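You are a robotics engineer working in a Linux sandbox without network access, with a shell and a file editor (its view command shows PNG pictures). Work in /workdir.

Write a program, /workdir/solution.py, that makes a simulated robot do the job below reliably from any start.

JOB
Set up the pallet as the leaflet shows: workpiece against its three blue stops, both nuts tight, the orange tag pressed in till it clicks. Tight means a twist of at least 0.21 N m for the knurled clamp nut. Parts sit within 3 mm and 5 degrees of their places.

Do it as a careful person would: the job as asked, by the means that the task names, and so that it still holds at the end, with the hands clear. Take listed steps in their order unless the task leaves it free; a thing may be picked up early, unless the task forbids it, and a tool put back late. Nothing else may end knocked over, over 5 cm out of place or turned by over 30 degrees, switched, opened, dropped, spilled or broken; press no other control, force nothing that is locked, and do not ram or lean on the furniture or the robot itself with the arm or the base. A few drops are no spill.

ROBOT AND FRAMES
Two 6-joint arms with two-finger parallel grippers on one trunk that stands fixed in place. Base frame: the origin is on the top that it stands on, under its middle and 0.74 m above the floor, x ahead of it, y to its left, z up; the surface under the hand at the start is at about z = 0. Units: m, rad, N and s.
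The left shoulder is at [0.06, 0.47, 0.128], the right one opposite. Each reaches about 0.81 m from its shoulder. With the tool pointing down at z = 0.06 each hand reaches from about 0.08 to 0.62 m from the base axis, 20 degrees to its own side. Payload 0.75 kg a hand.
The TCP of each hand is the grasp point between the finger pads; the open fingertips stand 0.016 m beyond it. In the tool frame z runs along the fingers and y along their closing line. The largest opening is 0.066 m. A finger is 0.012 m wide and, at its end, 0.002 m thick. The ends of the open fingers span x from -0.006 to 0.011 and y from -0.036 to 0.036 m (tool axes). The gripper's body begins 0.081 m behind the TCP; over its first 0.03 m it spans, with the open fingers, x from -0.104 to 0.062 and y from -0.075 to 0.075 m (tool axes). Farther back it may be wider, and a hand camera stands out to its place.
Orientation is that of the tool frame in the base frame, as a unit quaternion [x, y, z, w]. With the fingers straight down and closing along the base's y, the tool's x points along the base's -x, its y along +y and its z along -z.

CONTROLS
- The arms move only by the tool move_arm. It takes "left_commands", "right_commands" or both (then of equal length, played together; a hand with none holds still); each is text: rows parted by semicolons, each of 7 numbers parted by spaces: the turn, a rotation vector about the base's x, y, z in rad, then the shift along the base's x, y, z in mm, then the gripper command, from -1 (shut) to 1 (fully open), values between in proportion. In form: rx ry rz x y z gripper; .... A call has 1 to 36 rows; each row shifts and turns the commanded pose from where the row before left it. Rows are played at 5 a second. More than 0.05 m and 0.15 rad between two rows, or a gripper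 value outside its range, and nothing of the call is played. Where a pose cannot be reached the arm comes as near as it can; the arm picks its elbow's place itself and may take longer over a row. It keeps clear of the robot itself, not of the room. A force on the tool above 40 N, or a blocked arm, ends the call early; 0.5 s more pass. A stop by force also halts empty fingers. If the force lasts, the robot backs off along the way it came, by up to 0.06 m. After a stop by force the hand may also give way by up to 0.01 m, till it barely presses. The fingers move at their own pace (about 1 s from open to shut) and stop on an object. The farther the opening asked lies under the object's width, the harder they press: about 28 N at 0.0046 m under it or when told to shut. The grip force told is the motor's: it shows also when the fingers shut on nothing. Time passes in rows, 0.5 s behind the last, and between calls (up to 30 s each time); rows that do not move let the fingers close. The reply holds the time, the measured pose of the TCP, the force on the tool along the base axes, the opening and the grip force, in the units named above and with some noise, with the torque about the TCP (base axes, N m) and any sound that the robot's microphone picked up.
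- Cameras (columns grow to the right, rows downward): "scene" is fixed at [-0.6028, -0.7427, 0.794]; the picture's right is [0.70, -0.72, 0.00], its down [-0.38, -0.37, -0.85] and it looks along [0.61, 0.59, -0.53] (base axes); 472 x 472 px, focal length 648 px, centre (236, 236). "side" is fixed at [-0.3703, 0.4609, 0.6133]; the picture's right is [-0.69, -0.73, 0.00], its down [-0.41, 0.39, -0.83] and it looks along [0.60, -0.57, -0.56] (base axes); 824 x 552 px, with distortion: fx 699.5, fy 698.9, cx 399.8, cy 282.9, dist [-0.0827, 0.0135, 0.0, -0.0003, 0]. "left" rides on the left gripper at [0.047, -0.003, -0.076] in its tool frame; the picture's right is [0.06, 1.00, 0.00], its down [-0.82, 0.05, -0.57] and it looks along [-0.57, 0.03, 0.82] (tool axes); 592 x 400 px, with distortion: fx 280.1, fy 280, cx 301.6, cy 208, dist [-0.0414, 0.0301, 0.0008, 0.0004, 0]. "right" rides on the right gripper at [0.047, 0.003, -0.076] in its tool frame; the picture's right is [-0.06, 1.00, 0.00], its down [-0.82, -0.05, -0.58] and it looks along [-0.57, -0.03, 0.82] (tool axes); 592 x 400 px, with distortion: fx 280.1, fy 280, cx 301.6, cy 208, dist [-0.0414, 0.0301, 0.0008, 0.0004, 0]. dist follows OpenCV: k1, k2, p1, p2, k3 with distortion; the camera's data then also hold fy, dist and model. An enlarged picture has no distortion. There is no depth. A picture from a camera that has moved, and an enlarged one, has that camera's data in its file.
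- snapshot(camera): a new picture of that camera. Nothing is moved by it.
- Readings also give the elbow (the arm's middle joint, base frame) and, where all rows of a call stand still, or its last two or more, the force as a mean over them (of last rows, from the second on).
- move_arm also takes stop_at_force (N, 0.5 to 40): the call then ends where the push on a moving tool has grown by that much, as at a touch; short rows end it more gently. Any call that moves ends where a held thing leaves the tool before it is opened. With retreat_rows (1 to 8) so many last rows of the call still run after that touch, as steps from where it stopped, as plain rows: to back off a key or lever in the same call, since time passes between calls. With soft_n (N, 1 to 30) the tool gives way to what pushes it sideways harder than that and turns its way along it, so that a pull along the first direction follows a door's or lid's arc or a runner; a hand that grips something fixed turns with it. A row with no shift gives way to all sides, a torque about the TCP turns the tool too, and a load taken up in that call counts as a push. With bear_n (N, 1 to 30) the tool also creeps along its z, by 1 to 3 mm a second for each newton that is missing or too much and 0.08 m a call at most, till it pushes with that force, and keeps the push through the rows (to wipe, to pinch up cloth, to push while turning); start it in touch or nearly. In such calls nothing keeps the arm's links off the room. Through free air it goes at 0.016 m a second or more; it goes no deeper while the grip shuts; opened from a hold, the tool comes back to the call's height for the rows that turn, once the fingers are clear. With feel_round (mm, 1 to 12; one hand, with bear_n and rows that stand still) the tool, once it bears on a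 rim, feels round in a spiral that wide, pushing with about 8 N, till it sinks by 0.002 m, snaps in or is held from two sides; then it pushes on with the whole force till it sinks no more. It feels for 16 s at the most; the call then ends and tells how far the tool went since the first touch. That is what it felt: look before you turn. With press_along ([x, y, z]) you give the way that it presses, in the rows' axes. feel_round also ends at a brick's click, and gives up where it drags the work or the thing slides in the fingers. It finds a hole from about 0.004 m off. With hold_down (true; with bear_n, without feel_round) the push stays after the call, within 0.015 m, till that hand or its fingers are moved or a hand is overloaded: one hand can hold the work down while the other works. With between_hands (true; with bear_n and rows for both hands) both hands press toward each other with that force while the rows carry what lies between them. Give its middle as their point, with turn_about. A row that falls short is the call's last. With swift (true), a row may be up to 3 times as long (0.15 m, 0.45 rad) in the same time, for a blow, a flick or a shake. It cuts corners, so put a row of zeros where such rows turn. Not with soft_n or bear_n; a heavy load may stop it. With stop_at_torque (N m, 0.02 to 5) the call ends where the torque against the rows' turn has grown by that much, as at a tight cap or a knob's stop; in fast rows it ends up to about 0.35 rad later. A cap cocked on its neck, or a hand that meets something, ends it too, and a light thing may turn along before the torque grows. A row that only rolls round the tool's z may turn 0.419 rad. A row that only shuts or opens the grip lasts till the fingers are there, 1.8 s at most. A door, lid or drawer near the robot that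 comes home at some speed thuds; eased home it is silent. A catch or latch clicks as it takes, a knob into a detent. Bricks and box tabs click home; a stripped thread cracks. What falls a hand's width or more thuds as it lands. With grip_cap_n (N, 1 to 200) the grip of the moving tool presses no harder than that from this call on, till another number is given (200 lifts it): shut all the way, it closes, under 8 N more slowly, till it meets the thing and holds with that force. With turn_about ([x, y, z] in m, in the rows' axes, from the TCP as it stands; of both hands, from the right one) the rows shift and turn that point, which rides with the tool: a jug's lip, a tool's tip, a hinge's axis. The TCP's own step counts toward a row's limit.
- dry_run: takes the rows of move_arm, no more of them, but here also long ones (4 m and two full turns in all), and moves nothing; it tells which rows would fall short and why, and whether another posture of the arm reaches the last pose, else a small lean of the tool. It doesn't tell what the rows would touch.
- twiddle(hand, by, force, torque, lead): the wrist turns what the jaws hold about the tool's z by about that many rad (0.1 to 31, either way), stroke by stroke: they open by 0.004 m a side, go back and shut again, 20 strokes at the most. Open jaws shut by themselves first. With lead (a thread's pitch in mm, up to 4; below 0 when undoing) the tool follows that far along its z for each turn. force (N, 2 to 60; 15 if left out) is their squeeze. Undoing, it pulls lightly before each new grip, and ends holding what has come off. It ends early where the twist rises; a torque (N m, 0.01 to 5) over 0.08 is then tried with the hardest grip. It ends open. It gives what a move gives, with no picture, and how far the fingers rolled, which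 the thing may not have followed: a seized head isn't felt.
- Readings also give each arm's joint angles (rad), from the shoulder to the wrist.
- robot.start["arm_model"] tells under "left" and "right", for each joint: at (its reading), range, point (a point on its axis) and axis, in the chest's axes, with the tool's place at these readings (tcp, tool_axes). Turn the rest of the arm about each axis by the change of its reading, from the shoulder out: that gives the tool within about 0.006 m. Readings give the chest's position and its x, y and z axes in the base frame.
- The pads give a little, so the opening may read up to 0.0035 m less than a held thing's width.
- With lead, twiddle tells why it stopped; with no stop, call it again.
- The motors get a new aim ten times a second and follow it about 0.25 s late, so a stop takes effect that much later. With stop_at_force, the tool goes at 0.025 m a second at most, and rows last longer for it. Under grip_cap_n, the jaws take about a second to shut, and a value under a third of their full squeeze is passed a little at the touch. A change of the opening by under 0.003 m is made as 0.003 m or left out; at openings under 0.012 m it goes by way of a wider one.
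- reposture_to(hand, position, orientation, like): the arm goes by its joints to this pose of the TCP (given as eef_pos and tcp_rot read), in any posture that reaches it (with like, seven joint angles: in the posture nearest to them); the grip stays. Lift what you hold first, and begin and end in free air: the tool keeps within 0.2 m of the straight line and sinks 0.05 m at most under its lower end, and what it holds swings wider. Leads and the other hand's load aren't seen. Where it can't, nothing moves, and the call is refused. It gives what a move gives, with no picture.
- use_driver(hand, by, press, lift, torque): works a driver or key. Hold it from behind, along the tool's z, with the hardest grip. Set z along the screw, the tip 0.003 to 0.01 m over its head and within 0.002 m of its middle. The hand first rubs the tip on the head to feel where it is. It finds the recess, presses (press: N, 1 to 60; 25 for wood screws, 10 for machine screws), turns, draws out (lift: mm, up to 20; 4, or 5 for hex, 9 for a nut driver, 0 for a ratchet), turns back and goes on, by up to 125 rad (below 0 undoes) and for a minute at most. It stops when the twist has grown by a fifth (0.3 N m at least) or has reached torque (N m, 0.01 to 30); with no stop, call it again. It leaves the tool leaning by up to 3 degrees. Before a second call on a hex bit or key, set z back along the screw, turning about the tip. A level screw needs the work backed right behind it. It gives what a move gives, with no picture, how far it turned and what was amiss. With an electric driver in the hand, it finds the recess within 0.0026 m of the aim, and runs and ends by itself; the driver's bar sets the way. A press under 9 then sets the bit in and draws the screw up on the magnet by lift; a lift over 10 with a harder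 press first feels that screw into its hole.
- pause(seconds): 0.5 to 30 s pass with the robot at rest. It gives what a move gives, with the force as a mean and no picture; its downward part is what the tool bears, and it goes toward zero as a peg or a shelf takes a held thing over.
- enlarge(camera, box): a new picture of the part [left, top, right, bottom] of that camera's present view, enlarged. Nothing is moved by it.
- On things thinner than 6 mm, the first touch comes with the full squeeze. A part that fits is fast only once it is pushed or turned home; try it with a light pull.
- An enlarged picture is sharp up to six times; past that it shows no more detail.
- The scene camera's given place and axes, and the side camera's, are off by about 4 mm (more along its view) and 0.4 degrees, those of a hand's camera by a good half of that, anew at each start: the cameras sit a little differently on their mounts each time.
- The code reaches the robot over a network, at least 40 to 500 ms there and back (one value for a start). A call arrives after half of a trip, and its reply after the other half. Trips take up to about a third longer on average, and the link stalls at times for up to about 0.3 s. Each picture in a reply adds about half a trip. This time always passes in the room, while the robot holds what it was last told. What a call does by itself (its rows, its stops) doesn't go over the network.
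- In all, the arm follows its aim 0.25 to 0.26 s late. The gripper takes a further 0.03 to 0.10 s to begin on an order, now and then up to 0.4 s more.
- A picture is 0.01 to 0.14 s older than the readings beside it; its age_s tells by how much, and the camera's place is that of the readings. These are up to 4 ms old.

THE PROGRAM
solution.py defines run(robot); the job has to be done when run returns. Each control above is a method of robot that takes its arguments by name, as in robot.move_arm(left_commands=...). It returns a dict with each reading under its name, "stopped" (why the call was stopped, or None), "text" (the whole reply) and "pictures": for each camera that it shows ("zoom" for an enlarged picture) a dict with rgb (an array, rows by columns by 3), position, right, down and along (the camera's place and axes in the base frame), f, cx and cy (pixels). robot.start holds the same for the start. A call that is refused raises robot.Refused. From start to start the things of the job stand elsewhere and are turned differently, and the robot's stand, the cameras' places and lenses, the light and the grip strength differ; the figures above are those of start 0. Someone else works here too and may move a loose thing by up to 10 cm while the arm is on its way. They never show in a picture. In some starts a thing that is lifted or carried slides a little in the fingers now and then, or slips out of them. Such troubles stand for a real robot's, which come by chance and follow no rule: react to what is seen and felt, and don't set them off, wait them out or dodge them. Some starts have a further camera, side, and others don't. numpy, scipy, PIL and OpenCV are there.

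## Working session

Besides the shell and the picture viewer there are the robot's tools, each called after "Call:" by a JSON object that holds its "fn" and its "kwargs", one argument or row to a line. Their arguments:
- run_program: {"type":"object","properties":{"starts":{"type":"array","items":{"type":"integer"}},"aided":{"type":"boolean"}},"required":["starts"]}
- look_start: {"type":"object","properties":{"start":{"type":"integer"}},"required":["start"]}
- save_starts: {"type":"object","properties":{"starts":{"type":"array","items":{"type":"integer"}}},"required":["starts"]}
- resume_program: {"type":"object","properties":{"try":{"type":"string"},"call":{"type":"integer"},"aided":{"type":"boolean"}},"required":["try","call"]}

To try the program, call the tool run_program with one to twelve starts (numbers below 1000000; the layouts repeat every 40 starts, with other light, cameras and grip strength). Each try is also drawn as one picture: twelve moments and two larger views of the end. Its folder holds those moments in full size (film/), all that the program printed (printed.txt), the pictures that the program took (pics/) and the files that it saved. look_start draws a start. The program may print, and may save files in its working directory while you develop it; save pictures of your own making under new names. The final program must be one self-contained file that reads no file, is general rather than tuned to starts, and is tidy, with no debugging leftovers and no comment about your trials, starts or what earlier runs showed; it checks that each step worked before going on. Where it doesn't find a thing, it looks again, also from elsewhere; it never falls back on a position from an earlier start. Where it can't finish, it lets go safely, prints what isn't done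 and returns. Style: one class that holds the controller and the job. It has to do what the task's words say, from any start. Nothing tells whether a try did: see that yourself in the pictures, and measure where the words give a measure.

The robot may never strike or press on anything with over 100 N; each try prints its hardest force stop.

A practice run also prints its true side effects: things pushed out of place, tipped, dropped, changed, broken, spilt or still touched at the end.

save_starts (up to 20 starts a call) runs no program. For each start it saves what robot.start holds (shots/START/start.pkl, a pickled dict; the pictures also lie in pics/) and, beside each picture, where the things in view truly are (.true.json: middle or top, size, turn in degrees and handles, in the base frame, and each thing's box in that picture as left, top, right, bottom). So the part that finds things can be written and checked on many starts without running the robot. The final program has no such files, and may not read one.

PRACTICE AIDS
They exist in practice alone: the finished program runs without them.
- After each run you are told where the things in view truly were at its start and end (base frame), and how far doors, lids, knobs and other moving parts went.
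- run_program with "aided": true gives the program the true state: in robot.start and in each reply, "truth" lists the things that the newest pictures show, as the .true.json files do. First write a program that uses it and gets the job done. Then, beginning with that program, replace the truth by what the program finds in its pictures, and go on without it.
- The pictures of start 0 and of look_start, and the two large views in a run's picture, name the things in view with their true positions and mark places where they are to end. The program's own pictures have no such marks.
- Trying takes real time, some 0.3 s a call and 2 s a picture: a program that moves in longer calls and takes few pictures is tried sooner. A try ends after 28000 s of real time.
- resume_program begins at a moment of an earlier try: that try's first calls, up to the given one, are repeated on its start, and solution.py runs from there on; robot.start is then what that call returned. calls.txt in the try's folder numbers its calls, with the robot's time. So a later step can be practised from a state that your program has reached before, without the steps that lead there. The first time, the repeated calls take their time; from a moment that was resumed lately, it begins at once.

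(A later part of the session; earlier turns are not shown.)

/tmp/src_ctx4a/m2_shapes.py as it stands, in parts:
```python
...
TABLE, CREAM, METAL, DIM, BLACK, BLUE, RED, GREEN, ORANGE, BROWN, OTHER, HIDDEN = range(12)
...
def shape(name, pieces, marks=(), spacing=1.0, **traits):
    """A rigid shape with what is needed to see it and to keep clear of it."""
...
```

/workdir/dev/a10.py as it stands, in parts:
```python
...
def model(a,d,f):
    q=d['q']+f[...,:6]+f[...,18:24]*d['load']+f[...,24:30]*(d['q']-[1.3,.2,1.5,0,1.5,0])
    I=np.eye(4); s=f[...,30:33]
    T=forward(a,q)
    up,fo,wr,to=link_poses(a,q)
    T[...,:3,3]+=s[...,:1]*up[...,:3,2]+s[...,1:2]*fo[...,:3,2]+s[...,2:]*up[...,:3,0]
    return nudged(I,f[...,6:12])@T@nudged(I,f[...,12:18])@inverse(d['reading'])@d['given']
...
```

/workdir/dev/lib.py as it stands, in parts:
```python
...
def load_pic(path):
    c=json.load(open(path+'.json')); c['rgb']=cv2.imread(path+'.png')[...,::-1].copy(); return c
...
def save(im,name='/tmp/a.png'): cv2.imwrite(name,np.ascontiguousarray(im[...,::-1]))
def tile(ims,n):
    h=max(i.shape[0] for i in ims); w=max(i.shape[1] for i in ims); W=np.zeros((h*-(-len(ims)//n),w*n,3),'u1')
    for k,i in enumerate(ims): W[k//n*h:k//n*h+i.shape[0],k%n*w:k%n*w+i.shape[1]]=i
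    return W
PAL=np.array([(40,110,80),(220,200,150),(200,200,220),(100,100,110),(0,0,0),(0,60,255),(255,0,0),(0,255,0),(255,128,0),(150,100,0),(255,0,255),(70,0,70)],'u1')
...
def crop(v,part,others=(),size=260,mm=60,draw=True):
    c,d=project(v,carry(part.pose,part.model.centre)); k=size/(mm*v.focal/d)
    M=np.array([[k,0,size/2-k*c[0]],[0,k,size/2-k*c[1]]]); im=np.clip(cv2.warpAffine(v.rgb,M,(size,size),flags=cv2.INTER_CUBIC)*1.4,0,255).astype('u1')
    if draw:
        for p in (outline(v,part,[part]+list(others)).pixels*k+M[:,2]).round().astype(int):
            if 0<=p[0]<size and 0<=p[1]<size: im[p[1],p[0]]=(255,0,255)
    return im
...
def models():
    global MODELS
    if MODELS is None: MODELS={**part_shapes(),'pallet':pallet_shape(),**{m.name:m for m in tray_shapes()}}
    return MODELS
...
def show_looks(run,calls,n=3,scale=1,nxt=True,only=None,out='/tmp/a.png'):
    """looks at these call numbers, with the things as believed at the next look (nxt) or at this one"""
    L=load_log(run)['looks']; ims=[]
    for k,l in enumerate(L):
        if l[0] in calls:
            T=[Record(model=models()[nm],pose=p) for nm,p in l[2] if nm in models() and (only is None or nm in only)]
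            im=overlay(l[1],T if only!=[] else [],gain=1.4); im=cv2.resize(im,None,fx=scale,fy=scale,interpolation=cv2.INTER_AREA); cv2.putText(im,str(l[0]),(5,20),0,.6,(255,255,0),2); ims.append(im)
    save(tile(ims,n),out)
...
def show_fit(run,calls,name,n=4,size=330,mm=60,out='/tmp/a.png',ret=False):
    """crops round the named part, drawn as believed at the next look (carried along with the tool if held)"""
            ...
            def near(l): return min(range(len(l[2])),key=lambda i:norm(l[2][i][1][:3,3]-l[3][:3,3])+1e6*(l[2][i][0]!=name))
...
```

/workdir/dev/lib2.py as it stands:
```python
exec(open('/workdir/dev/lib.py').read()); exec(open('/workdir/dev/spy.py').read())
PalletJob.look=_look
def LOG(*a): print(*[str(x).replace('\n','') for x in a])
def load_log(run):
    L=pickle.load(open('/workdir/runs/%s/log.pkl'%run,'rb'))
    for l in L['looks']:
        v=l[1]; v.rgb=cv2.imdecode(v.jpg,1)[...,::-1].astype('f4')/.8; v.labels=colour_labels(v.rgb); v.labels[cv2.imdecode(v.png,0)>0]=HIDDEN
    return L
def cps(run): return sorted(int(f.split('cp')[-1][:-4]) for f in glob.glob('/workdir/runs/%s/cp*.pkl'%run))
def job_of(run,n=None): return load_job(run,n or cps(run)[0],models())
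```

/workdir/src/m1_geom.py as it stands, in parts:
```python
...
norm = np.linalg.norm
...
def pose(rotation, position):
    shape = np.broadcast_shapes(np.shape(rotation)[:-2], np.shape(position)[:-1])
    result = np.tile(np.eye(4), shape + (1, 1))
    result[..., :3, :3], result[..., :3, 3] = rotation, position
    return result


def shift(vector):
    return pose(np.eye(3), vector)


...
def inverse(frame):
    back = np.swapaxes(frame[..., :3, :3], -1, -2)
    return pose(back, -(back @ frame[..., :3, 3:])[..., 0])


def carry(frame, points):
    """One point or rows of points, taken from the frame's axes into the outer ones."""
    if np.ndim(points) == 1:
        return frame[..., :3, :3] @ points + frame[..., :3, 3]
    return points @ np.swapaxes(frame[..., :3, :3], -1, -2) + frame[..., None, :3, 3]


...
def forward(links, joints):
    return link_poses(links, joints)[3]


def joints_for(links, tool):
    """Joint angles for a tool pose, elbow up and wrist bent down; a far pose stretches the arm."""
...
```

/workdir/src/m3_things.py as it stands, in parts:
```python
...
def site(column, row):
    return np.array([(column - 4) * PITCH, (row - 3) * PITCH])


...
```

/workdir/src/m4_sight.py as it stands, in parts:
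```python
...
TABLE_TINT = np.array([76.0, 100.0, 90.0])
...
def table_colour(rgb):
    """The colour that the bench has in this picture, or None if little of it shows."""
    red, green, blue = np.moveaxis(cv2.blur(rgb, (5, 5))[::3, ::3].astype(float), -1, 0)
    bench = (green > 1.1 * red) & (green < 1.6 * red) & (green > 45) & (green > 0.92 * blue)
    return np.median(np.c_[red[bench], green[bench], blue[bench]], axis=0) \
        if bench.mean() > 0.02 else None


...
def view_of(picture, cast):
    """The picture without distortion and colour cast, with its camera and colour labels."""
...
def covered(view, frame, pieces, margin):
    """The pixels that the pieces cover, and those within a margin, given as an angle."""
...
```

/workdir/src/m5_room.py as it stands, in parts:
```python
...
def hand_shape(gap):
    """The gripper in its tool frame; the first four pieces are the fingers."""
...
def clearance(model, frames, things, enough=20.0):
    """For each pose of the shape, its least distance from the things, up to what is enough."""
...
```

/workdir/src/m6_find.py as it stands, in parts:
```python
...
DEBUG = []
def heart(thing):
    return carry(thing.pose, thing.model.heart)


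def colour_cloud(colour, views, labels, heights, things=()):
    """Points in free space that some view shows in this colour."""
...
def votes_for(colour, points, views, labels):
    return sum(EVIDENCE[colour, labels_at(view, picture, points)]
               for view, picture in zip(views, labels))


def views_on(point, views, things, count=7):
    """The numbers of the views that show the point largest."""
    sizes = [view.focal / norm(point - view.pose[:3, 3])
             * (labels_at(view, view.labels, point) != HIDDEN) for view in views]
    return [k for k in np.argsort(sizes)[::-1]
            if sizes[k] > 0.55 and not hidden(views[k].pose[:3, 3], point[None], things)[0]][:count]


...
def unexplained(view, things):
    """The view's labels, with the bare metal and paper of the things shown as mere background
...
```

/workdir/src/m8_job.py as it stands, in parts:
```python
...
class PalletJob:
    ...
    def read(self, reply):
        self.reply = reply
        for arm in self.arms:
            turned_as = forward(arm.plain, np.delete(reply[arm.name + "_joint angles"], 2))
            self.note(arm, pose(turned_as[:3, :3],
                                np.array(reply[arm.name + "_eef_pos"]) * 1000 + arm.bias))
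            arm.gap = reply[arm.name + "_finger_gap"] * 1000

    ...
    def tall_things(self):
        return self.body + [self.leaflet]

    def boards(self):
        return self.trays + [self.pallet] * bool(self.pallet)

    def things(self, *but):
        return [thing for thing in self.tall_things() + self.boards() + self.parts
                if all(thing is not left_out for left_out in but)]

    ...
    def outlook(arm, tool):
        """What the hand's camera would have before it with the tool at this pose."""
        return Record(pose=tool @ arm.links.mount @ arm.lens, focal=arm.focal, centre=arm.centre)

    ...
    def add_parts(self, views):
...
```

View /workdir/runs/030_start4/film.png

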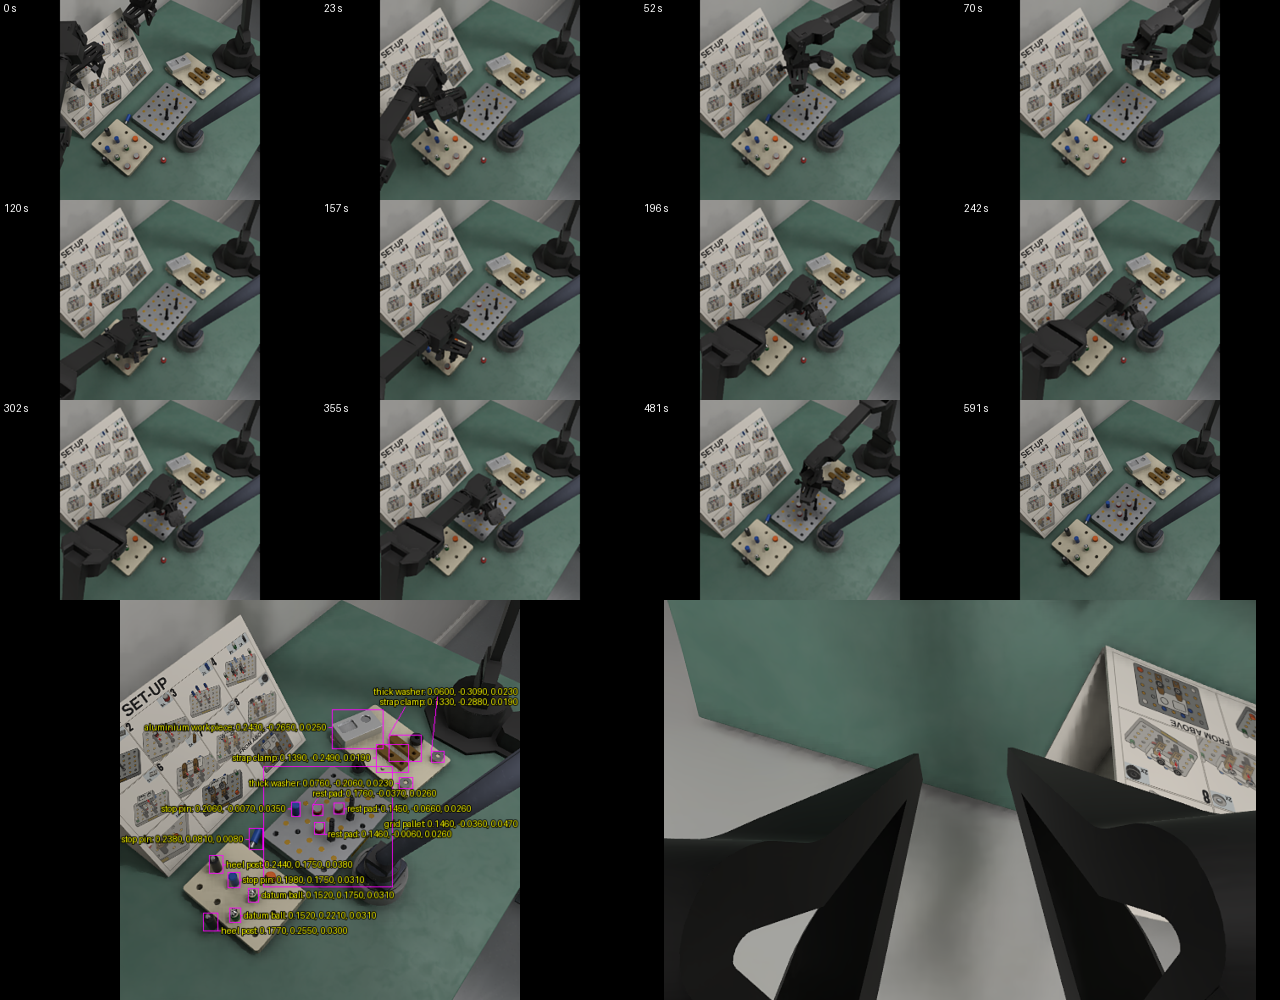

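```bash
cd /workdir && cat > dev/e1.py <<'E'
exec(open('/workdir/dev/lib2.py').read())
run='030_start4'; J=job_of(run,81); L=load_log(run); a=J.arms[0]
for k,(n,kw,r) in enumerate(L['calls'],1):
    if (94<=k<=126 or 210<k<246) and n=='move_arm':
        R=forward(a.plain,np.delete(r['left_joint angles'],2)); R[:3,3]=np.array(r['left_eef_pos'])*1000+a.bias
        T=forward(a.links,joints_for(a.plain,R)); s=[carry(inverse(T),carry(J.pallet.pose,np.r_[site(c,2),70])) for c in (3,5)]
        print(k,T[:3,3].round(1),s[0].round(1),'F tool',(np.array(r['left_ft_force'])@T[:3,:3]).round(1),r['left_ft_torque'],'clr %.1f'%clearance(hand_shape(19),T,[J.pallet])[0])
show_looks(run,[114,124],n=2,only=['pallet'])
E
rm -f /tmp/a.png; python3 dev/e1.py
```

```text
94 [141.5 -11.7  67.3] [-21.4   9.4 -29.7] F tool [-0.2  1.3 -0.6] [0.03, 0.0, -0.01] clr -0.5
96 [141.4 -11.9  62.2] [-20.7   9.4 -34.8] F tool [ 1.1  2.3 -0.8] [0.06, 0.04, 0.03] clr -0.3
98 [140.4 -11.9  57.7] [-18.8   9.4 -39.2] F tool [ 1.3  1.4 -0.4] [0.08, 0.01, 0.07] clr -0.3
99 [140.4 -12.   57.4] [-18.6   9.4 -39.6] F tool [ 1.8  6.8 -0. ] [0.19, 0.01, 0.17] clr -0.3
100 [140.4 -12.   57.4] [-18.6   9.4 -39.5] F tool [2.4 8.3 2.1] [0.19, -0.01, 0.2] clr -0.3
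101 [140.4 -12.2  57.4] [-18.6   9.5 -39.6] F tool [ 3.3 10.7  1.4] [0.28, -0.02, 0.24] clr -0.3
102 [140.3 -12.4  57.3] [-18.5   9.6 -39.6] F tool [ 3.4 11.   2.5] [0.32, -0.06, 0.29] clr -0.3
103 [140.3 -12.4  57.3] [-18.5   9.6 -39.6] F tool [ 4.6 13.9  5. ] [0.44, -0.1, 0.35] clr -0.3
104 [138.3 -11.6  54.2] [-16.9   9.4 -42. ] F tool [ 4.4 11.8 -6.2] [0.22, 0.08, 0.24] clr -0.4
105 [137.8 -11.3  58.1] [-16.6   9.2 -38.3] F tool [ 0.4 11.7  7.6] [0.27, -0.14, 0.28] clr -0.5
108 [137.5 -11.2  58.9] [-16.3   9.2 -37.5] F tool [ 0.6 12.5  7. ] [0.23, -0.17, 0.31] clr -0.6
109 [137.5 -11.3  59.7] [-16.5   9.1 -36.7] F tool [ 1.1 13.9  7.7] [0.26, -0.21, 0.28] clr -0.6
110 [137.5 -11.5  60.7] [-16.6   9.1 -35.7] F tool [ 0.7 14.4  7.1] [0.25, -0.18, 0.31] clr -0.4
111 [137.5 -11.4  61.6] [-16.7   9.4 -34.7] F tool [ 3.5 22.2  9.3] [0.5, -0.28, 0.43] clr -0.7
112 [137.4 -11.6  61.7] [-16.8   9.5 -34.4] F tool [ 3.4 20.7  9. ] [0.49, -0.26, 0.4] clr -0.7
113 [137.3 -11.7  61.9] [-16.8   9.4 -34.2] F tool [ 3.  20.3  9.3] [0.53, -0.27, 0.47] clr -0.7
115 [137.3 -11.8  61.9] [-16.7   9.7 -34.2] F tool [ 2.5 21.1  6.9] [0.55, -0.24, 0.39] clr -0.9
116 [137.2 -12.4  61.9] [-16.6   9.9 -34.1] F tool [ 2.7 21.5  6.4] [0.59, -0.3, 0.46] clr -0.9
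117 [137.2 -12.8  62. ] [-16.8   9.7 -34. ] F tool [ 1.1 22.   3.7] [0.56, -0.25, 0.49] clr -0.7
118 [137.2 -13.4  61.9] [-16.7   9.8 -34.1] F tool [ 1.1 24.4  4.5] [0.66, -0.3, 0.49] clr -0.8
119 [137.2 -13.9  61.9] [-16.7  10.  -34.1] F tool [ 2.1 26.1  4.6] [0.74, -0.3, 0.57] clr -0.9
120 [137.3 -14.5  61.7] [-16.7  10.  -34.4] F tool [ 3.3 27.9  3.8] [0.77, -0.27, 0.64] clr -0.9
121 [140.  -12.3  56.4] [-19.   10.6 -39.7] F tool [ 2.7 27.8 -9.8] [0.9, 0.04, 0.67] clr -1.1
122 [140.5 -11.4  58.6] [-19.5  11.3 -37.5] F tool [-0.4 28.9 14.1] [0.79, -0.6, 0.81] clr -1.9
125 [140.5 -11.3  58.7] [-19.5  11.4 -37.4] F tool [ 3.9 38.  11.1] [1.24, -0.52, 0.87] clr -2.0
126 [140.2 -11.8  58.4] [-19.5  10.9 -37.6] F tool [1.  0.3 0.6] [-0.01, -0.01, 0.03] clr -1.6
211 [144.1  -8.3  69.3] [-24.2  13.9 -26.5] F tool [-0.3 -1.2 -0.4] [0.01, 0.0, 0.01] clr 0.1
213 [144.2  -7.3  62. ] [-23.3  15.1 -33.8] F tool [ 0.7  0.2 -0.5] [0.02, 0.03, -0.01] clr -2.6
215 [142.3  -7.4  58.1] [-21.3  14.6 -37.5] F tool [ 0.1  1.5 -0.6] [0.09, 0.04, -0.01] clr -4.1
216 [142.3  -7.4  58.1] [-21.3  14.6 -37.5] F tool [0.8 5.4 0.9] [0.08, -0.03, 0.08] clr -4.0
217 [142.4  -7.4  58.2] [-21.3  14.8 -37.4] F tool [0.5 2.9 2.3] [0.1, -0.04, 0.09] clr -4.0
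218 [142.7  -7.3  58.4] [-21.6  15.  -37.2] F tool [0.9 4.4 0.7] [0.11, -0.01, 0.09] clr -3.9
219 [142.8  -7.3  58.4] [-21.7  15.  -37.2] F tool [1.5 5.3 3.2] [0.16, -0.07, 0.1] clr -3.8
220 [142.8  -7.4  58.5] [-21.7  15.  -37.1] F tool [1.9 6.9 1.7] [0.18, -0.08, 0.13] clr -3.8
221 [142.6  -7.2  53.4] [-21.4  15.  -42. ] F tool [ 3.5  8.  -7.4] [0.34, -0.08, 0.21] clr -4.0
222 [142.7  -7.   58.5] [-21.6  14.9 -37.1] F tool [1.6 5.  4.6] [0.15, -0.03, 0.18] clr -3.9
225 [143.1  -6.1  63.3] [-22.   15.8 -32.4] F tool [0.5 1.7 2.8] [0.04, 0.01, 0.08] clr -3.3
227 [144.   -6.6  61.5] [-22.6  16.  -34.3] F tool [ 1.1  0.9 -2.4] [0.05, 0.15, 0.07] clr -3.4
228 [144.   -6.8  59.6] [-22.6  15.9 -36.1] F tool [ 0.6  1.3 -1.3] [0.04, 0.04, 0.0] clr -4.2
229 [144.   -6.9  59.1] [-22.6  15.8 -36.6] F tool [ 2.   1.4 -0.8] [0.06, -0.02, 0.04] clr -4.4
230 [143.9  -6.9  59. ] [-22.5  15.7 -36.7] F tool [ 1.1  0.9 -2.3] [0.12, 0.09, -0.01] clr -4.5
231 [144.3  -7.3  58.4] [-23.   15.4 -37.3] F tool [ 1.2  0.7 -1.5] [0.07, 0.04, 0.0] clr -4.2
232 [144.3  -7.2  58.2] [-22.9  15.4 -37.7] F tool [1.8 4.6 0.8] [0.1, 0.05, 0.08] clr -4.2
233 [142.7  -7.2  53. ] [-21.2  15.1 -42.6] F tool [ 4.5  4.3 -7.2] [0.25, -0.1, 0.27] clr -4.5
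234 [142.7  -7.2  57.9] [-21.6  14.8 -37.7] F tool [2.  5.2 3.8] [0.16, 0.01, 0.11] clr -3.8
237 [142.6  -6.9  58.6] [-21.5  15.  -37. ] F tool [0.8 7.3 5.1] [0.19, -0.13, 0.19] clr -3.9
238 [145.5  -4.5  62.1] [-23.9  17.9 -33.7] F tool [-0.1  1.1  2.1] [-0.03, 0.02, 0.02] clr -3.1
239 [143.7  -6.   64.5] [-22.7  15.7 -31.3] F tool [-2.4 -2.8 -0.3] [0.0, -0.03, -0.02] clr -2.8
240 [143.4  -7.4  63.1] [-22.9  14.3 -32.6] F tool [-1.6 -3.2 -0.3] [-0.02, -0.03, 0.0] clr -2.5
242 [146.4  -7.8  59.7] [-25.5  15.2 -36.2] F tool [-0.4  0.8 -0.1] [0.03, 0.02, 0.05] clr -1.8
243 [143.9  -7.4  58.6] [-22.9  14.8 -37.1] F tool [ 0.5 -0.3 -0.4] [0.02, 0.04, -0.05] clr -3.6
244 [143.7  -7.   50.9] [-22.5  15.  -44.7] F tool [ 2.8  4.9 -3.2] [0.16, -0.08, 0.07] clr -4.0
245 [143.7  -6.8  43.8] [-21.4  15.2 -51.9] F tool [ 0.5 -0.7  0. ] [-0.03, -0.01, -0.02] clr -3.6
```

View /tmp/a.png

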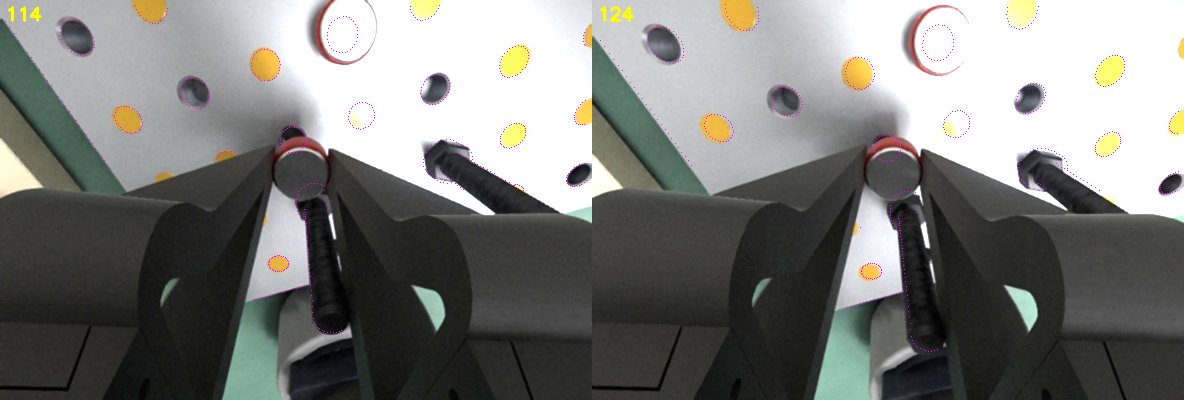

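```bash
cd /workdir && cut -c1-170 runs/030_start10/trace.txt | awk '$1>=50 && $1<=50 || ($1>195 && $1<360)' | grep -v " pallet "; grep "heel\|mishap" runs/030_start9/trace.txt | sed -n 3,8p | cut -c1-170; tail -32 runs/030_start10/trace.txt | head -24 | cut -c1-170
```

```text
50 t86 found strap [ 104.16 -255.87   19.01] [0. 0. 1.] 0.85 0.9
50 t86 found strap [ 106.21 -295.89   19.01] [0. 0. 1.] 0.93 0.94
50 t86 found stop pin [193.64 128.93  37.  ] [-0. -0.  1.] 0.92 0.55
50 t86 found stop pin [193.47 174.91  37.  ] [-0. -0.  1.] 0.94 0.54
50 t86 found stop pin [272.62 243.61  28.  ] [0. 0. 1.] 0.79 0.64
50 t86 found rest pad [101.42 128.97  26.5 ] [-0. -0.  1.] 0.89 0.64
50 t86 found rest pad [101.36 175.    26.5 ] [ 0. -0.  1.] 0.92 0.61
50 t86 found rest pad [ 66.56 240.85  17.5 ] [-0.  0.  1.] 0.73 0.65
50 t86 found datum ball [147.47 174.93  27.  ] [-0. -0.  1.] 0.92 0.4
50 t86 found datum ball [172.48 252.49  18.  ] [0. 0. 1.] 0.64 0.46
50 t86 found tag [147.44 129.03  28.  ] [-0. -0.  1.] 0.98 0.68
50 t86 found heel post [239.65 175.06  40.  ] [-0. -0.  1.] 0.85 0.29
50 t86 found nut [  95.43 -222.19   25.  ] [0. 0. 1.] 0.83 0.59
50 t86 found heel post [239.65 221.11  40.  ] [-0. -0.  1.] 0.86 0.36
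50 t86 found workpiece [ 207.83 -298.77   36.5 ] [ 0. -0.  1.] 0.81 0.99
50 t86 found washer [  33.58 -227.41   25.75] [-0. -0.  1.] 0.75 0.87
50 t86 found washer [  38.56 -331.36   25.75] [-0. -0.  1.] 0.88 0.89
50 t86 leaflet [369.06  51.03] 1.1342803427207937 [6, 10] 17
50 t86 CP survey
50 t86 choice left 5.8 [[-0.  -0.  -1. ] [-0.  -2.  18.5]] [[  0.     0.    -1.  ] [103.12 127.91  39.5 ]]
197 t305 refit stop pin 0.78 0.74 70 [-0.2  -0.16 -0.   -0.01 -0.14 -0.15]
197 t305 misfit stop pin [ 0.16 -0.2  -0.    0.14 -0.01 -0.15]
197 t305 CP done stop pin
197 t305 choice left 9.4 [[ 0.34 -0.   -0.94] [-5.64  0.   17.15]] [[ -0.07   0.33  -0.94] [148.69 169.42  38.15]]
199 t311 refit datum ball 0.8 -0.19 6 [ 0.    0.    0.    0.21 -0.18 -0.  ]
201 t313 refit datum ball 0.66 -0.04 13 [ 0.   -0.    0.   -0.14  0.42 -0.  ]
203 t316 grip left datum ball 16 15.0 23.0
205 t318 refit datum ball 0.91 0.0 17 [-0.31  0.06  0.    0.07 -1.09 -2.45]
205 t318 hold [-3.07 -0.17 19.1 ] [ 0.35 -0.   -0.94]
205 t318 placing left 2.5 [[ 0.47 -0.81  0.35] [ 0.18 -0.3  -0.94]]
207 t325 refit datum ball 0.91 0.0 18 [-0.11  0.12  0.    0.2  -0.59  1.22]
207 t325 hold [-2.09 -0.04 18.17] [ 0.35 -0.   -0.94]
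214 t333 peck datum ball [ 0.16 -0.25] [-0.13  0.27 -2.01] [3.3, -3.8, 7.5]
216 t334 refit datum ball 0.85 0.0 17 [ 0.89  0.17 -0.   -0.22  0.7  -1.09]
216 t334 hold [-3.14 -0.19 18.95] [ 0.36  0.   -0.93]
226 t347 peck datum ball [-0.32 -0.34] [-0.86  2.03 -8.1 ] [1.1, -5.4, 1.5]
228 t349 refit datum ball 0.91 0.0 17 [-0.61 -0.48 -0.   -0.04 -0.12  2.86]
228 t349 hold [-2.09 -0.1  16.29] [ 0.35  0.   -0.94]
228 t349 down [-0.88  1.67  1.33] 0.819069125246728 [-0.9, 3.4, 2.5]
234 t355 refit datum ball 0.92 -0.19 6 [ 0.06 -0.01 -0.   -0.   -0.05  1.4 ]
234 t355 misfit datum ball [ 0.01  0.06  0.    0.04 -0.01  1.4 ]
234 t355 CP done datum ball
234 t355 choice left 8.0 [[-0.12  0.12 -0.98] [ 2.74 -2.74 17.99]] [[  0.02   0.17  -0.98] [172.1  248.63  29.99]]
236 t361 refit datum ball 0.57 0.19 32 [-0.   -0.   -0.    0.28  0.27  0.01]
238 t364 refit datum ball 0.62 0.19 35 [-0.02 -0.   -0.   -0.08  0.06  0.  ]
240 t366 grip left datum ball 16 15.0 23.0
242 t368 refit datum ball 0.92 0.19 19 [ 0.01 -0.31 -0.   -0.1  -0.49 -1.55]
242 t368 hold [-0.72 -0.03 19.88] [ 0.18 -0.01 -0.98]
242 t368 placing left 1.8 [[-0.89 -0.41  0.18] [-0.16 -0.08 -0.98]]
244 t373 refit datum ball 0.95 0.19 19 [-0.03 -0.33 -0.   -0.24 -0.07  1.4 ]
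244 t373 hold [-0.24 -0.01 18.54] [ 0.18 -0.   -0.98]
251 t381 peck datum ball [0.08 0.5 ] [-0.11  0.08 -4.85] [-0.5, -5.5, 2.3]
253 t383 refit datum ball 0.95 0.19 17 [-0.1   0.27 -0.    0.06 -0.   -0.43]
253 t383 hold [-0.37 -0.03 18.96] [ 0.18 -0.   -0.98]
253 t383 down [0.06 0.2  0.46] 0.7385389624260809 [-0.3, -0.3, 2.6]
257 t386 refit datum ball 0.82 -0.09 36 [ 0.09  0.08  0.   -0.37  0.28 11.72]
257 t386 misfit datum ball [-0.08  0.09 -0.   -0.24 -0.26 11.73]
257 t386 CP mishap the datum ball does not sit right
260 t394 choice left 4.1 [[-0.    0.   -1.  ] [-0.52  1.93 18.5 ]] [[-0.    0.   -1.  ] [82.3  50.44 54.22]]
262 t399 refit datum ball 0.83 0.23 43 [-0.02 -0.   -0.   -0.03 -0.18 -0.01]
264 t401 refit datum ball 0.7 0.09 47 [-0.01 -0.   -0.    0.14  0.18 -0.01]
267 t405 grip left datum ball 16 14.6 32.0
269 t407 refit datum ball 0.68 0.04 23 [ 0.12 -0.74 -0.01  1.22  0.17 -0.87]
269 t407 hold [-0.08 -0.17 18.76] [ 0.02  0.   -1.  ]
269 t407 placing left 2.1 [[-0.58 -0.82  0.02] [-0.01 -0.01 -1.  ]]
271 t410 refit datum ball 0.71 0.06 23 [ 0.36 -0.26  0.    0.15  0.23 -0.58]
271 t410 hold [-0.37 -0.16 19.34] [ 0.02  0.   -1.  ]
278 t417 peck datum ball [-0.12  0.01] [-0.15  0.36 -2.29] [0.3, 1.2, 8.7]
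280 t419 refit datum ball 0.51 0.07 22 [-0.75  0.66  0.    0.03  0.1   0.55]
280 t419 hold [-0.46 -0.12 18.79] [ 0.01  0.   -1.  ]
285 t424 peck datum ball [0.14 0.3 ] [-0.01  0.53 -1.81] [-0.2, 1.0, 10.3]
287 t426 refit datum ball 0.53 0.05 22 [-0.45  0.35  0.   -0.06 -0.22  0.11]
287 t426 hold [-0.24 -0.2  18.68] [-0.  0. -1.]
295 t436 peck datum ball [-0.46 -0.41] [ 0.24  0.2  -1.39] [0.5, 0.5, 7.1]
297 t437 refit datum ball 0.47 0.13 22 [-1.46  1.04  0.02 -0.33 -0.58  2.14]
297 t437 hold [ 0.46 -0.24 16.55] [-0.04  0.   -1.  ]
306 t448 peck datum ball [-0.35 -0.22] [ 0.07 -0.1  -0.75] [-2.0, -2.5, 8.7]
308 t449 refit datum ball 0.49 0.02 22 [-0.82  0.43  0.01 -0.58 -0.68  1.45]
308 t449 hold [ 1.38 -0.14 15.13] [-0.05  0.   -1.  ]
308 t449 CP mishap the datum ball won't go in
311 t453 refit datum ball 0.56 -0.02 22 [-0.85  0.63  0.01 -0.09 -0.36  0.66]
311 t453 hold [ 1.73 -0.26 14.48] [-0.07  0.   -1.  ]
311 t453 handover 26.4 [ 201.65 -109.49  199.76] [[  0.62   0.17   0.77] [ -8.93  -2.39 -15.41]]
313 t461 refit datum ball 0.5 0.12 22 [ 0.06 -0.46  0.42 -0.07  0.24  0.31]
313 t461 hold [ 1.88 -0.18 14.12] [-0.08  0.   -1.  ]
315 t467 refit datum ball 0.43 0.16 54 [-1.7   0.45 -2.15  4.51 -3.63 -3.92]
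315 t467 CP mishap the datum ball is not where it was
318 t475 refit datum ball 0.56 0.12 21 [-0.02 -0.14  0.09 -0.07  0.13  0.13]
318 t475 hold [ 1.94 -0.18 13.93] [-0.08 -0.   -1.  ]
318 t475 handover 27.0 [135.54 -75.76 166.06] [[  0.56   0.32   0.77] [ -8.01  -4.62 -15.41]]
321 t486 refit datum ball 0.57 0.1 22 [ 0.23 -0.13 -0.08 -0.45 -0.27 -0.4 ]
321 t486 hold [ 1.55 -0.35 14.44] [-0.08  0.   -1.  ]
323 t490 refit datum ball 0.45 -0.09 45 [ 4.74 -2.67 -0.04  3.15  3.25 -2.33]
323 t490 CP mishap the datum ball is not where it was
326 t496 refit datum ball 0.58 0.13 22 [ 0.11 -0.06  0.03 -0.32 -0.26 -0.13]
326 t496 hold [ 1.39 -0.38 14.84] [-0.08  0.01 -1.  ]
326 t496 handover 26.3 [ 237.96 -134.09  177.11] [[  0.62   0.17   0.77] [ -8.93  -2.39 -15.41]]
329 t507 refit datum ball 0.37 0.13 23 [ 0.56 -0.34  0.44  0.32  1.93  0.31]
331 t507 refit datum ball 0.43 0.12 22 [ 0.31  0.23 -0.38  1.74  5.75  2.56]
334 t521 !! stopped in row 9 (left hand): the force on the tool changed by as much as was asked; the commanded pose now lies on the row's line, as far along as the tool g
338 t526 CP mishap the datum ball has shifted in the fingers
355 t559 found datum ball [297.95 340.99  18.  ] [ 0. -0.  1.] 0.76 0.73
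355 t559 found nut [ 98.24 381.64  12.  ] [ 0. -0.  1.] 0.4 0.4
355 t559 choice left 5.5 [[-0.09  0.15 -0.98] [ 1.94 -3.36 17.99]] [[ -0.17   0.02  -0.98] [301.81 340.52  29.99]]
357 t566 refit datum ball 0.48 0.19 34 [ 0.01 -0.   -0.    0.28  0.01  0.  ]
359 t568 refit datum ball 0.54 0.19 35 [ 0.01 -0.01  0.    0.01 -0.07 -0.  ]
266 t425 refit heel post 0.9 -0.36 100 [-0.01 -0.06 -0.01 -0.34 -0.12 -0.21]
266 t425 CP mishap the heel post is not where it was
270 t437 refit heel post 0.98 0.22 100 [-0.01 -0.05  0.01  0.1   0.24  0.02]
272 t439 refit heel post 0.99 0.24 103 [-0.02 -0.03  0.01 -0.21  0.04 -0.03]
274 t442 grip left heel post 18 16.8 34.0
276 t444 refit heel post 0.98 -0.03 67 [-0.14  0.03  0.    0.2  -0.01 -0.11]
601 t958 pallet 0.84 1019 [-0.01  0.23 -0.03  0.35  0.36  0.13]
605 t1030 !! fingers rolled: 14.992 | strokes: 7
605 t1030 twiddle None [111.67 -69.65  90.66] 64.3
607 t1032 pallet 0.69 801 [-0.16  0.16  0.15 -0.13 -0.12  0.31]
608 t1032 refit nut 0.84 0.88 109 [ 0.65 -0.05 -0.01 -0.21  0.51 -0.68]
608 t1032 misfit nut [ 0.05  0.65 -0.01 -0.5  -0.21  1.82]
610 t1034 pallet 0.71 803 [-0.08  0.37  0.3   0.04 -0.19  0.24]
613 t1089 !! fingers rolled: 11.205 | strokes: 6 | stopped: the twist at the wrist rose to the torque asked for
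613 t1089 twiddle the twist at the wrist rose to the torque asked for [111.32 -69.95  98.69] 43.5
615 t1091 pallet 0.88 1197 [ 0.17 -0.11  0.01  0.36  0.07  0.18]
616 t1091 refit nut 0.88 0.82 109 [-0.36  0.68 -0.01  0.14 -0.03 -0.33]
616 t1091 misfit nut [-0.68 -0.36 -0.01  0.03  0.14 -0.33]
618 t1093 pallet 0.89 1208 [ 0.13 -0.1  -0.04  0.2   0.17  0.07]
621 t1098 twist 0.22 27.900000000000002
623 t1148 !! fingers rolled: 5.812 | strokes: 4 | stopped: the twist at the wrist rose to the torque asked for
623 t1148 twiddle the twist at the wrist rose to the torque asked for [111.94 -69.11  98.24] 65.60000000000001
625 t1149 pallet 0.83 1199 [-0.05 -0.1  -0.02  0.53  0.41 -0.14]
626 t1149 refit nut 0.77 0.65 109 [ 0.2   0.16 -0.    0.14  0.26 -0.28]
626 t1149 misfit nut [-0.16  0.21 -0.   -0.26  0.14 -0.61]
628 t1152 pallet 0.84 1159 [-0.   -0.09 -0.06  0.43  0.14 -0.08]
634 t1161 twist 0.31 27.900000000000002
636 t1164 CP done nut
636 t1164 CP mishap no way to take the nut
639 t1171 CP mishap no way to take the nut
```

```bash
cd /workdir && cat > dev/e2.py <<'E'
exec(open('/workdir/dev/lib2.py').read())
ims=show_fit('030_start10',[199,201,205,228,234,236,242,257,262,269,308,315],'datum ball',size=250,ret=True)
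ims+=show_fit('030_start9',[266,270,276],'heel post',size=250,mm=80,ret=True)
save(tile(ims,5))
E
rm -f /tmp/a.png; python3 dev/e2.py; python3 -c "
import cv2
a=cv2.imread('/workdir/runs/030_start10/pics/000_scene.png'); b=cv2.imread('/workdir/runs/030_start10/film/'+sorted(__import__('os').listdir('/workdir/runs/030_start10/film'))[-1])
import numpy as np
cv2.imwrite('/tmp/b.png',np.hstack([a,cv2.resize(b,a.shape[1::-1])]))"
```

```text
(no output)
```

View /tmp/a.png

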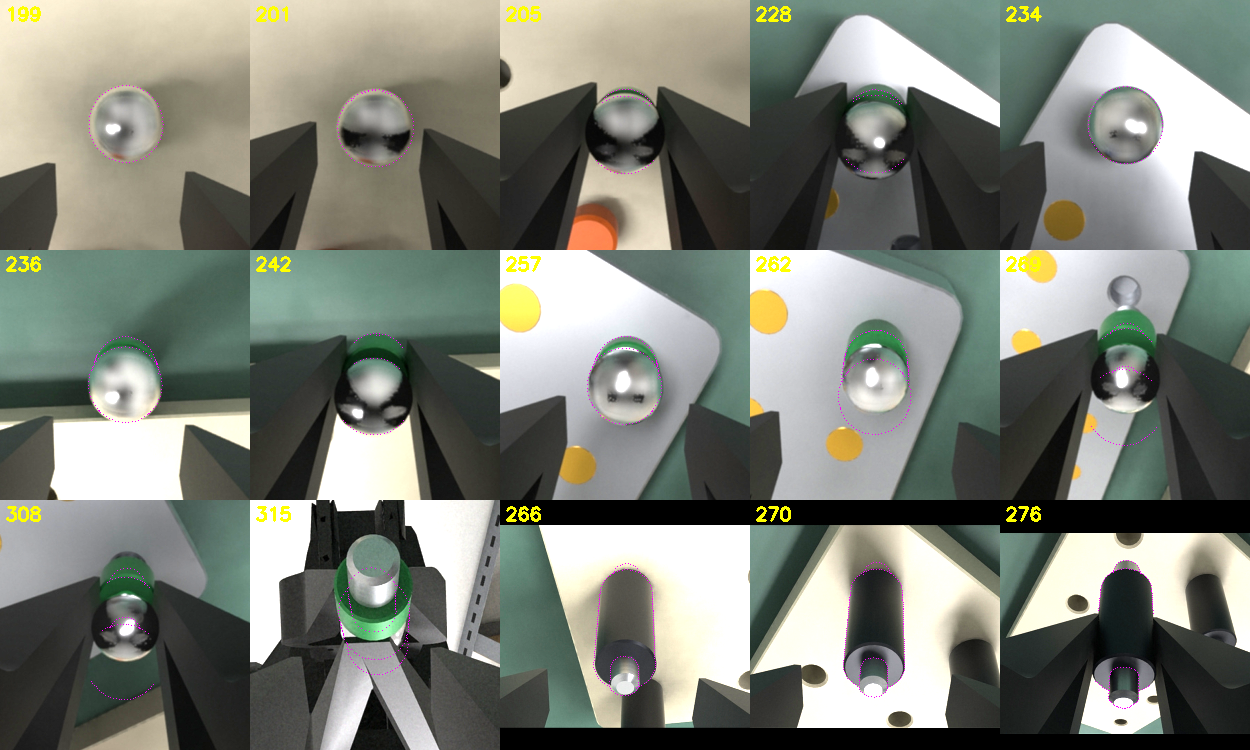

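View /tmp/b.png

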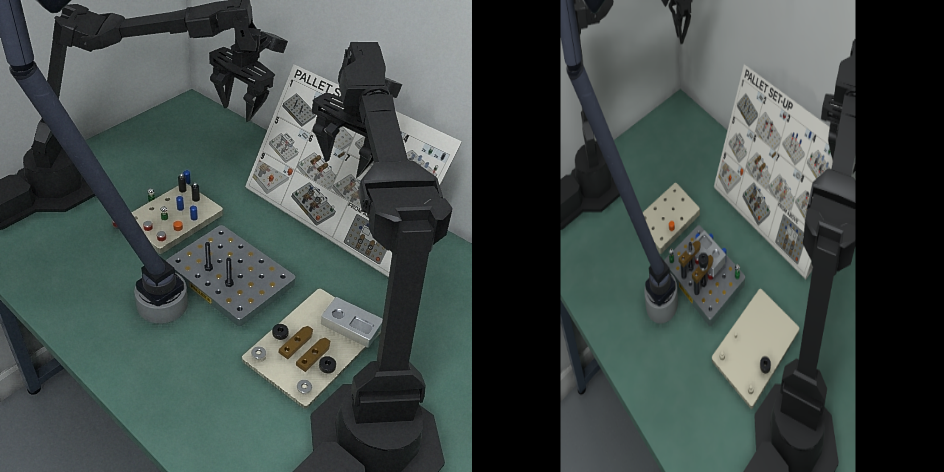

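```bash
cd /workdir && cat >> dev/lib2.py <<'E'
def survey_views(run,n=None):
    """the survey's views with calibrated poses"""
    J=job_of(run); n=n or cps(run)[0]; V=[]
    for l in load_log(run)['looks']:
        if l[0]<=n:
            v=l[1]; a=[a for a in J.arms if a.name==v.arm][0]; v.arm=a; v.pose=J.outlook(a,forward(a.links,v.joints)).pose; V.append(v)
    return J,V
E
cat > dev/e3.py <<'E'
exec(open('/workdir/dev/lib2.py').read())
J,V=survey_views('030_start10'); J.parts=[]; DEBUG.clear(); J.add_parts(V)
for p in DEBUG:
    if p.model.colour==BLACK: print(p.model.name,heart(p),p.pose[:3,2],'sup %.2f agr %.2f score %.0f'%(p.support,p.agreement,p.score),p.ok)
P=Record(model=models()['nut'],pose=shift([100,-330,13]))
idx=views_on(heart(P),V,J.things()); print(idx)
save(tile([crop(V[k],P,size=240,mm=120) for k in idx]+[crop(Record(**{**vars(V[k]),'rgb':PAL[V[k].labels].astype('f4')/1.4}),P,size=240,mm=120) for k in idx],max(len(idx),1)))
E
rm -f /tmp/a.png; python3 dev/e3.py | grep -v found
```

```text
heel post [239.67 175.02  40.  ] [-0. -0.  1.] sup 0.84 agr 0.31 score 1255 True
nut [241.38 178.92  39.64] [-0.32  0.95  0.01] sup 0.20 agr 0.17 score 662 False
heel post [  98.45 -222.9    26.58] [ 0. -0.  1.] sup 0.15 agr 0.61 score 2204 False
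nut [  95.43 -222.21   25.  ] [0. 0. 1.] sup 0.83 agr 0.59 score 2384 True
heel post [239.7  221.07  40.  ] [-0. -0.  1.] sup 0.87 agr 0.44 score 1519 True
nut [233.95 221.84  33.92] [-0.05 -0.98  0.19] sup 0.25 agr 0.24 score 829 False
nut [ 100.88 -330.26   25.  ] [ 0. -0.  1.] sup 0.78 agr 0.57 score 2087 True
[]Traceback (most recent call last):
  File "/workdir/dev/e3.py", line 7, in <module>
    save(tile([crop(V[k],P,size=240,mm=120) for k in idx]+[crop(Record(**{**vars(V[k]),'rgb':PAL[V[k].labels].astype('f4')/1.4}),P,size=240,mm=120) for k in idx],max(len(idx),1)))
         ~~~~^^^^^^^^^^^^^^^^^^^^^^^^^^^^^^^^^^^^^^^^^^^^^^^^^^^^^^^^^^^^^^^^^^^^^^^^^^^^^^^^^^^^^^^^^^^^^^^^^^^^^^^^^^^^^^^^^^^^^^^^^^^^^^^^^^^^^^^^^^^^^^^^^^^^^^^^^^^^^^^^^^^^^
  File "<string>", line 21, in tile
ValueError: max() iterable argument is empty
```

View /tmp/a.png

```text
The path /tmp/a.png does not exist. Please provide a valid path.
```

```bash
cd /workdir && ls runs/030_start10/pics | sed -n '100,112p' | tr '\n' ' '; cat runs/030_start10/pics/004_left.json | head -c 600; echo; python3 - <<'E'
import re
s=open('/workdir/dev/spy.py').read()
s=re.sub(r"    d\['jpg'\].*\n","",s)
open('/workdir/dev/spy.py','w').write(s)
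s=open('/workdir/dev/lib2.py').read()
a=s.index('def load_log'); b=s.index('def cps')
s=s[:a]+'''def load_log(run,calls=None):
    L=pickle.load(open('/workdir/runs/%s/log.pkl'%run,'rb')); tints={'left':[],'right':[]}; keep=[]
    if L['base']:
        try: tints={a.name:list(a.tints) for a in job_of(run).arms}
        except Exception: pass
    for l in L['looks']:
        v=l[1]
        if calls is not None and l[0] not in calls and len(tints[v.arm])>11: continue
        f=glob.glob('/workdir/runs/%s/pics/%03d_*.png'%(run,l[0]))[0][:-4]; p=load_pic(f)
        if 'zoom' not in f and table_colour(p['rgb']) is not None: t=table_colour(p['rgb']); tints[v.arm].append(t/t[1])
        w=view_of(p,np.median(tints[v.arm] or [TABLE_TINT/100],0)/TABLE_TINT*100); v.rgb,v.labels=w.rgb,w.labels
        v.labels[covered(v,l[3],hand_shape(round(l[4])).pieces[:4],0.012)]=HIDDEN; keep.append(l)
    L['looks']=keep
    return L
'''+s[b:]
s=s.replace("load_log(run)['looks']:\n        if l[0]<=n","load_log(run,range(n+1))['looks']:\n        if l[0]<=n")
open('/workdir/dev/lib2.py','w').write(s)
E
sed -i 's/idx=views_on(heart(P),V,J.things())/idx=views_on(heart(P),V,J.boards())/' dev/e3.py; rm -f /tmp/a.png; python3 dev/e3.py | grep -v found
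```

```text
123_zoom.png 127_zoom.json 127_zoom.png 130_zoom.json 130_zoom.png 131_left.json 131_left.png 133_left.json 133_left.png 135_left.json 135_left.png 145_zoom.json 145_zoom.png {"position": [0.0997, -0.0425, 0.2529], "right": [-0.528, 0.8492, -0.0054], "down": [0.6695, 0.4201, 0.6126], "along": [0.5225, 0.3199, -0.7904], "f": 280.1, "cx": 301.6, "cy": 208.0, "fy": 280.0, "dist": [-0.0414, 0.0301, 0.0008, 0.0004, 0], "model": "radial", "age_s": 0.033}Traceback (most recent call last):
  File "/workdir/dev/e3.py", line 2, in <module>
    J,V=survey_views('030_start10'); J.parts=[]; DEBUG.clear(); J.add_parts(V)
        ~~~~~~~~~~~~^^^^^^^^^^^^^^^
  File "<string>", line 23, in survey_views
  File "<string>", line 12, in load_log
IndexError: list index out of range
```

```bash
cd /workdir && python3 - <<'E'
import re
s=open('/workdir/dev/lib2.py').read()
s=s.replace("    for l in L['looks']:\n        v=l[1]\n","    F=sorted((f for f in glob.glob('/workdir/runs/%s/pics/*.png'%run) if not f.split('/')[-1].startswith('000')),key=lambda f:int(f.split('/')[-1].split('_')[0]))\n    assert len(F)>=len(L['looks']),(len(F),len(L['looks']))\n    for l,f in zip(L['looks'],F[-len(L['looks']):]):\n        v=l[1]\n")
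s=s.replace("f=glob.glob('/workdir/runs/%s/pics/%03d_*.png'%(run,l[0]))[0][:-4]; p=load_pic(f)","p=load_pic(f[:-4])")
open('/workdir/dev/lib2.py','w').write(s)
E
rm -f /tmp/a.png; python3 dev/e3.py | grep -v found
```

```text
heel post [239.65 175.06  40.  ] [-0. -0.  1.] sup 0.85 agr 0.29 score 1136 True
nut [242.16 179.29  37.63] [-0.3   0.95 -0.01] sup 0.19 agr 0.21 score 812 False
heel post [  98.63 -222.82   27.58] [0. 0. 1.] sup 0.16 agr 0.60 score 2076 False
nut [  95.43 -222.19   25.  ] [0. 0. 1.] sup 0.83 agr 0.59 score 2303 True
heel post [239.65 221.11  40.  ] [-0. -0.  1.] sup 0.86 agr 0.36 score 1269 True
nut [243.73 224.16  37.12] [-0.24  0.97  0.03] sup 0.21 agr 0.30 score 965 False
[np.int64(20), np.int64(22), np.int64(19), np.int64(21), np.int64(17), np.int64(23), np.int64(2)]
```

```bash
cd /workdir && cat >> dev/e3.py <<'E'
known=J.tall_things()+J.boards(); labels=[unexplained(v,known) for v in V]
pts=colour_cloud(BLACK,V,labels,(2,50),known); print(len(pts))
for i in range(16):
    votes=votes_for(BLACK,pts,V,labels); near=norm(pts-pts[votes.argmax()],axis=1)<14; pl=pts[near&(votes>.7*votes.max())].mean(0); print(pl,votes.max(),near.sum(),len(views_on(pl,V,known))); pts=pts[~near]
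E
python3 dev/e3.py | tail -17
```

```text
19020
[240.3  175.32  36.4 ] 12.0 1030 7
[241.41 179.42  49.56] 11.0 92 7
[244.95 178.91  24.9 ] 10.5 107 7
[240.12 222.24  36.9 ] 10.0 648 7
[239.93 221.04  25.46] 10.0 110 7
[  95.12 -221.85   24.4 ] 9.0 1026 7
[  99.26 -211.56   22.81] 9.0 713 7
[ 106.26 -225.04   21.49] 9.0 171 7
[236.55 217.06  48.27] 9.0 100 7
[  98.71 -234.56   17.24] 8.0 72 7
[ 101.74 -219.91   36.07] 6.5 179 7
[-80.25 406.01  21.21] 6.0 26 1
[-55.13 385.79  34.03] 6.0 17 1
[-82.69 423.27  15.43] 6.0 10 1
[-65.55 411.94  21.28] 6.0 8 1
[-69.12 394.37  25.99] 6.0 5 1
```

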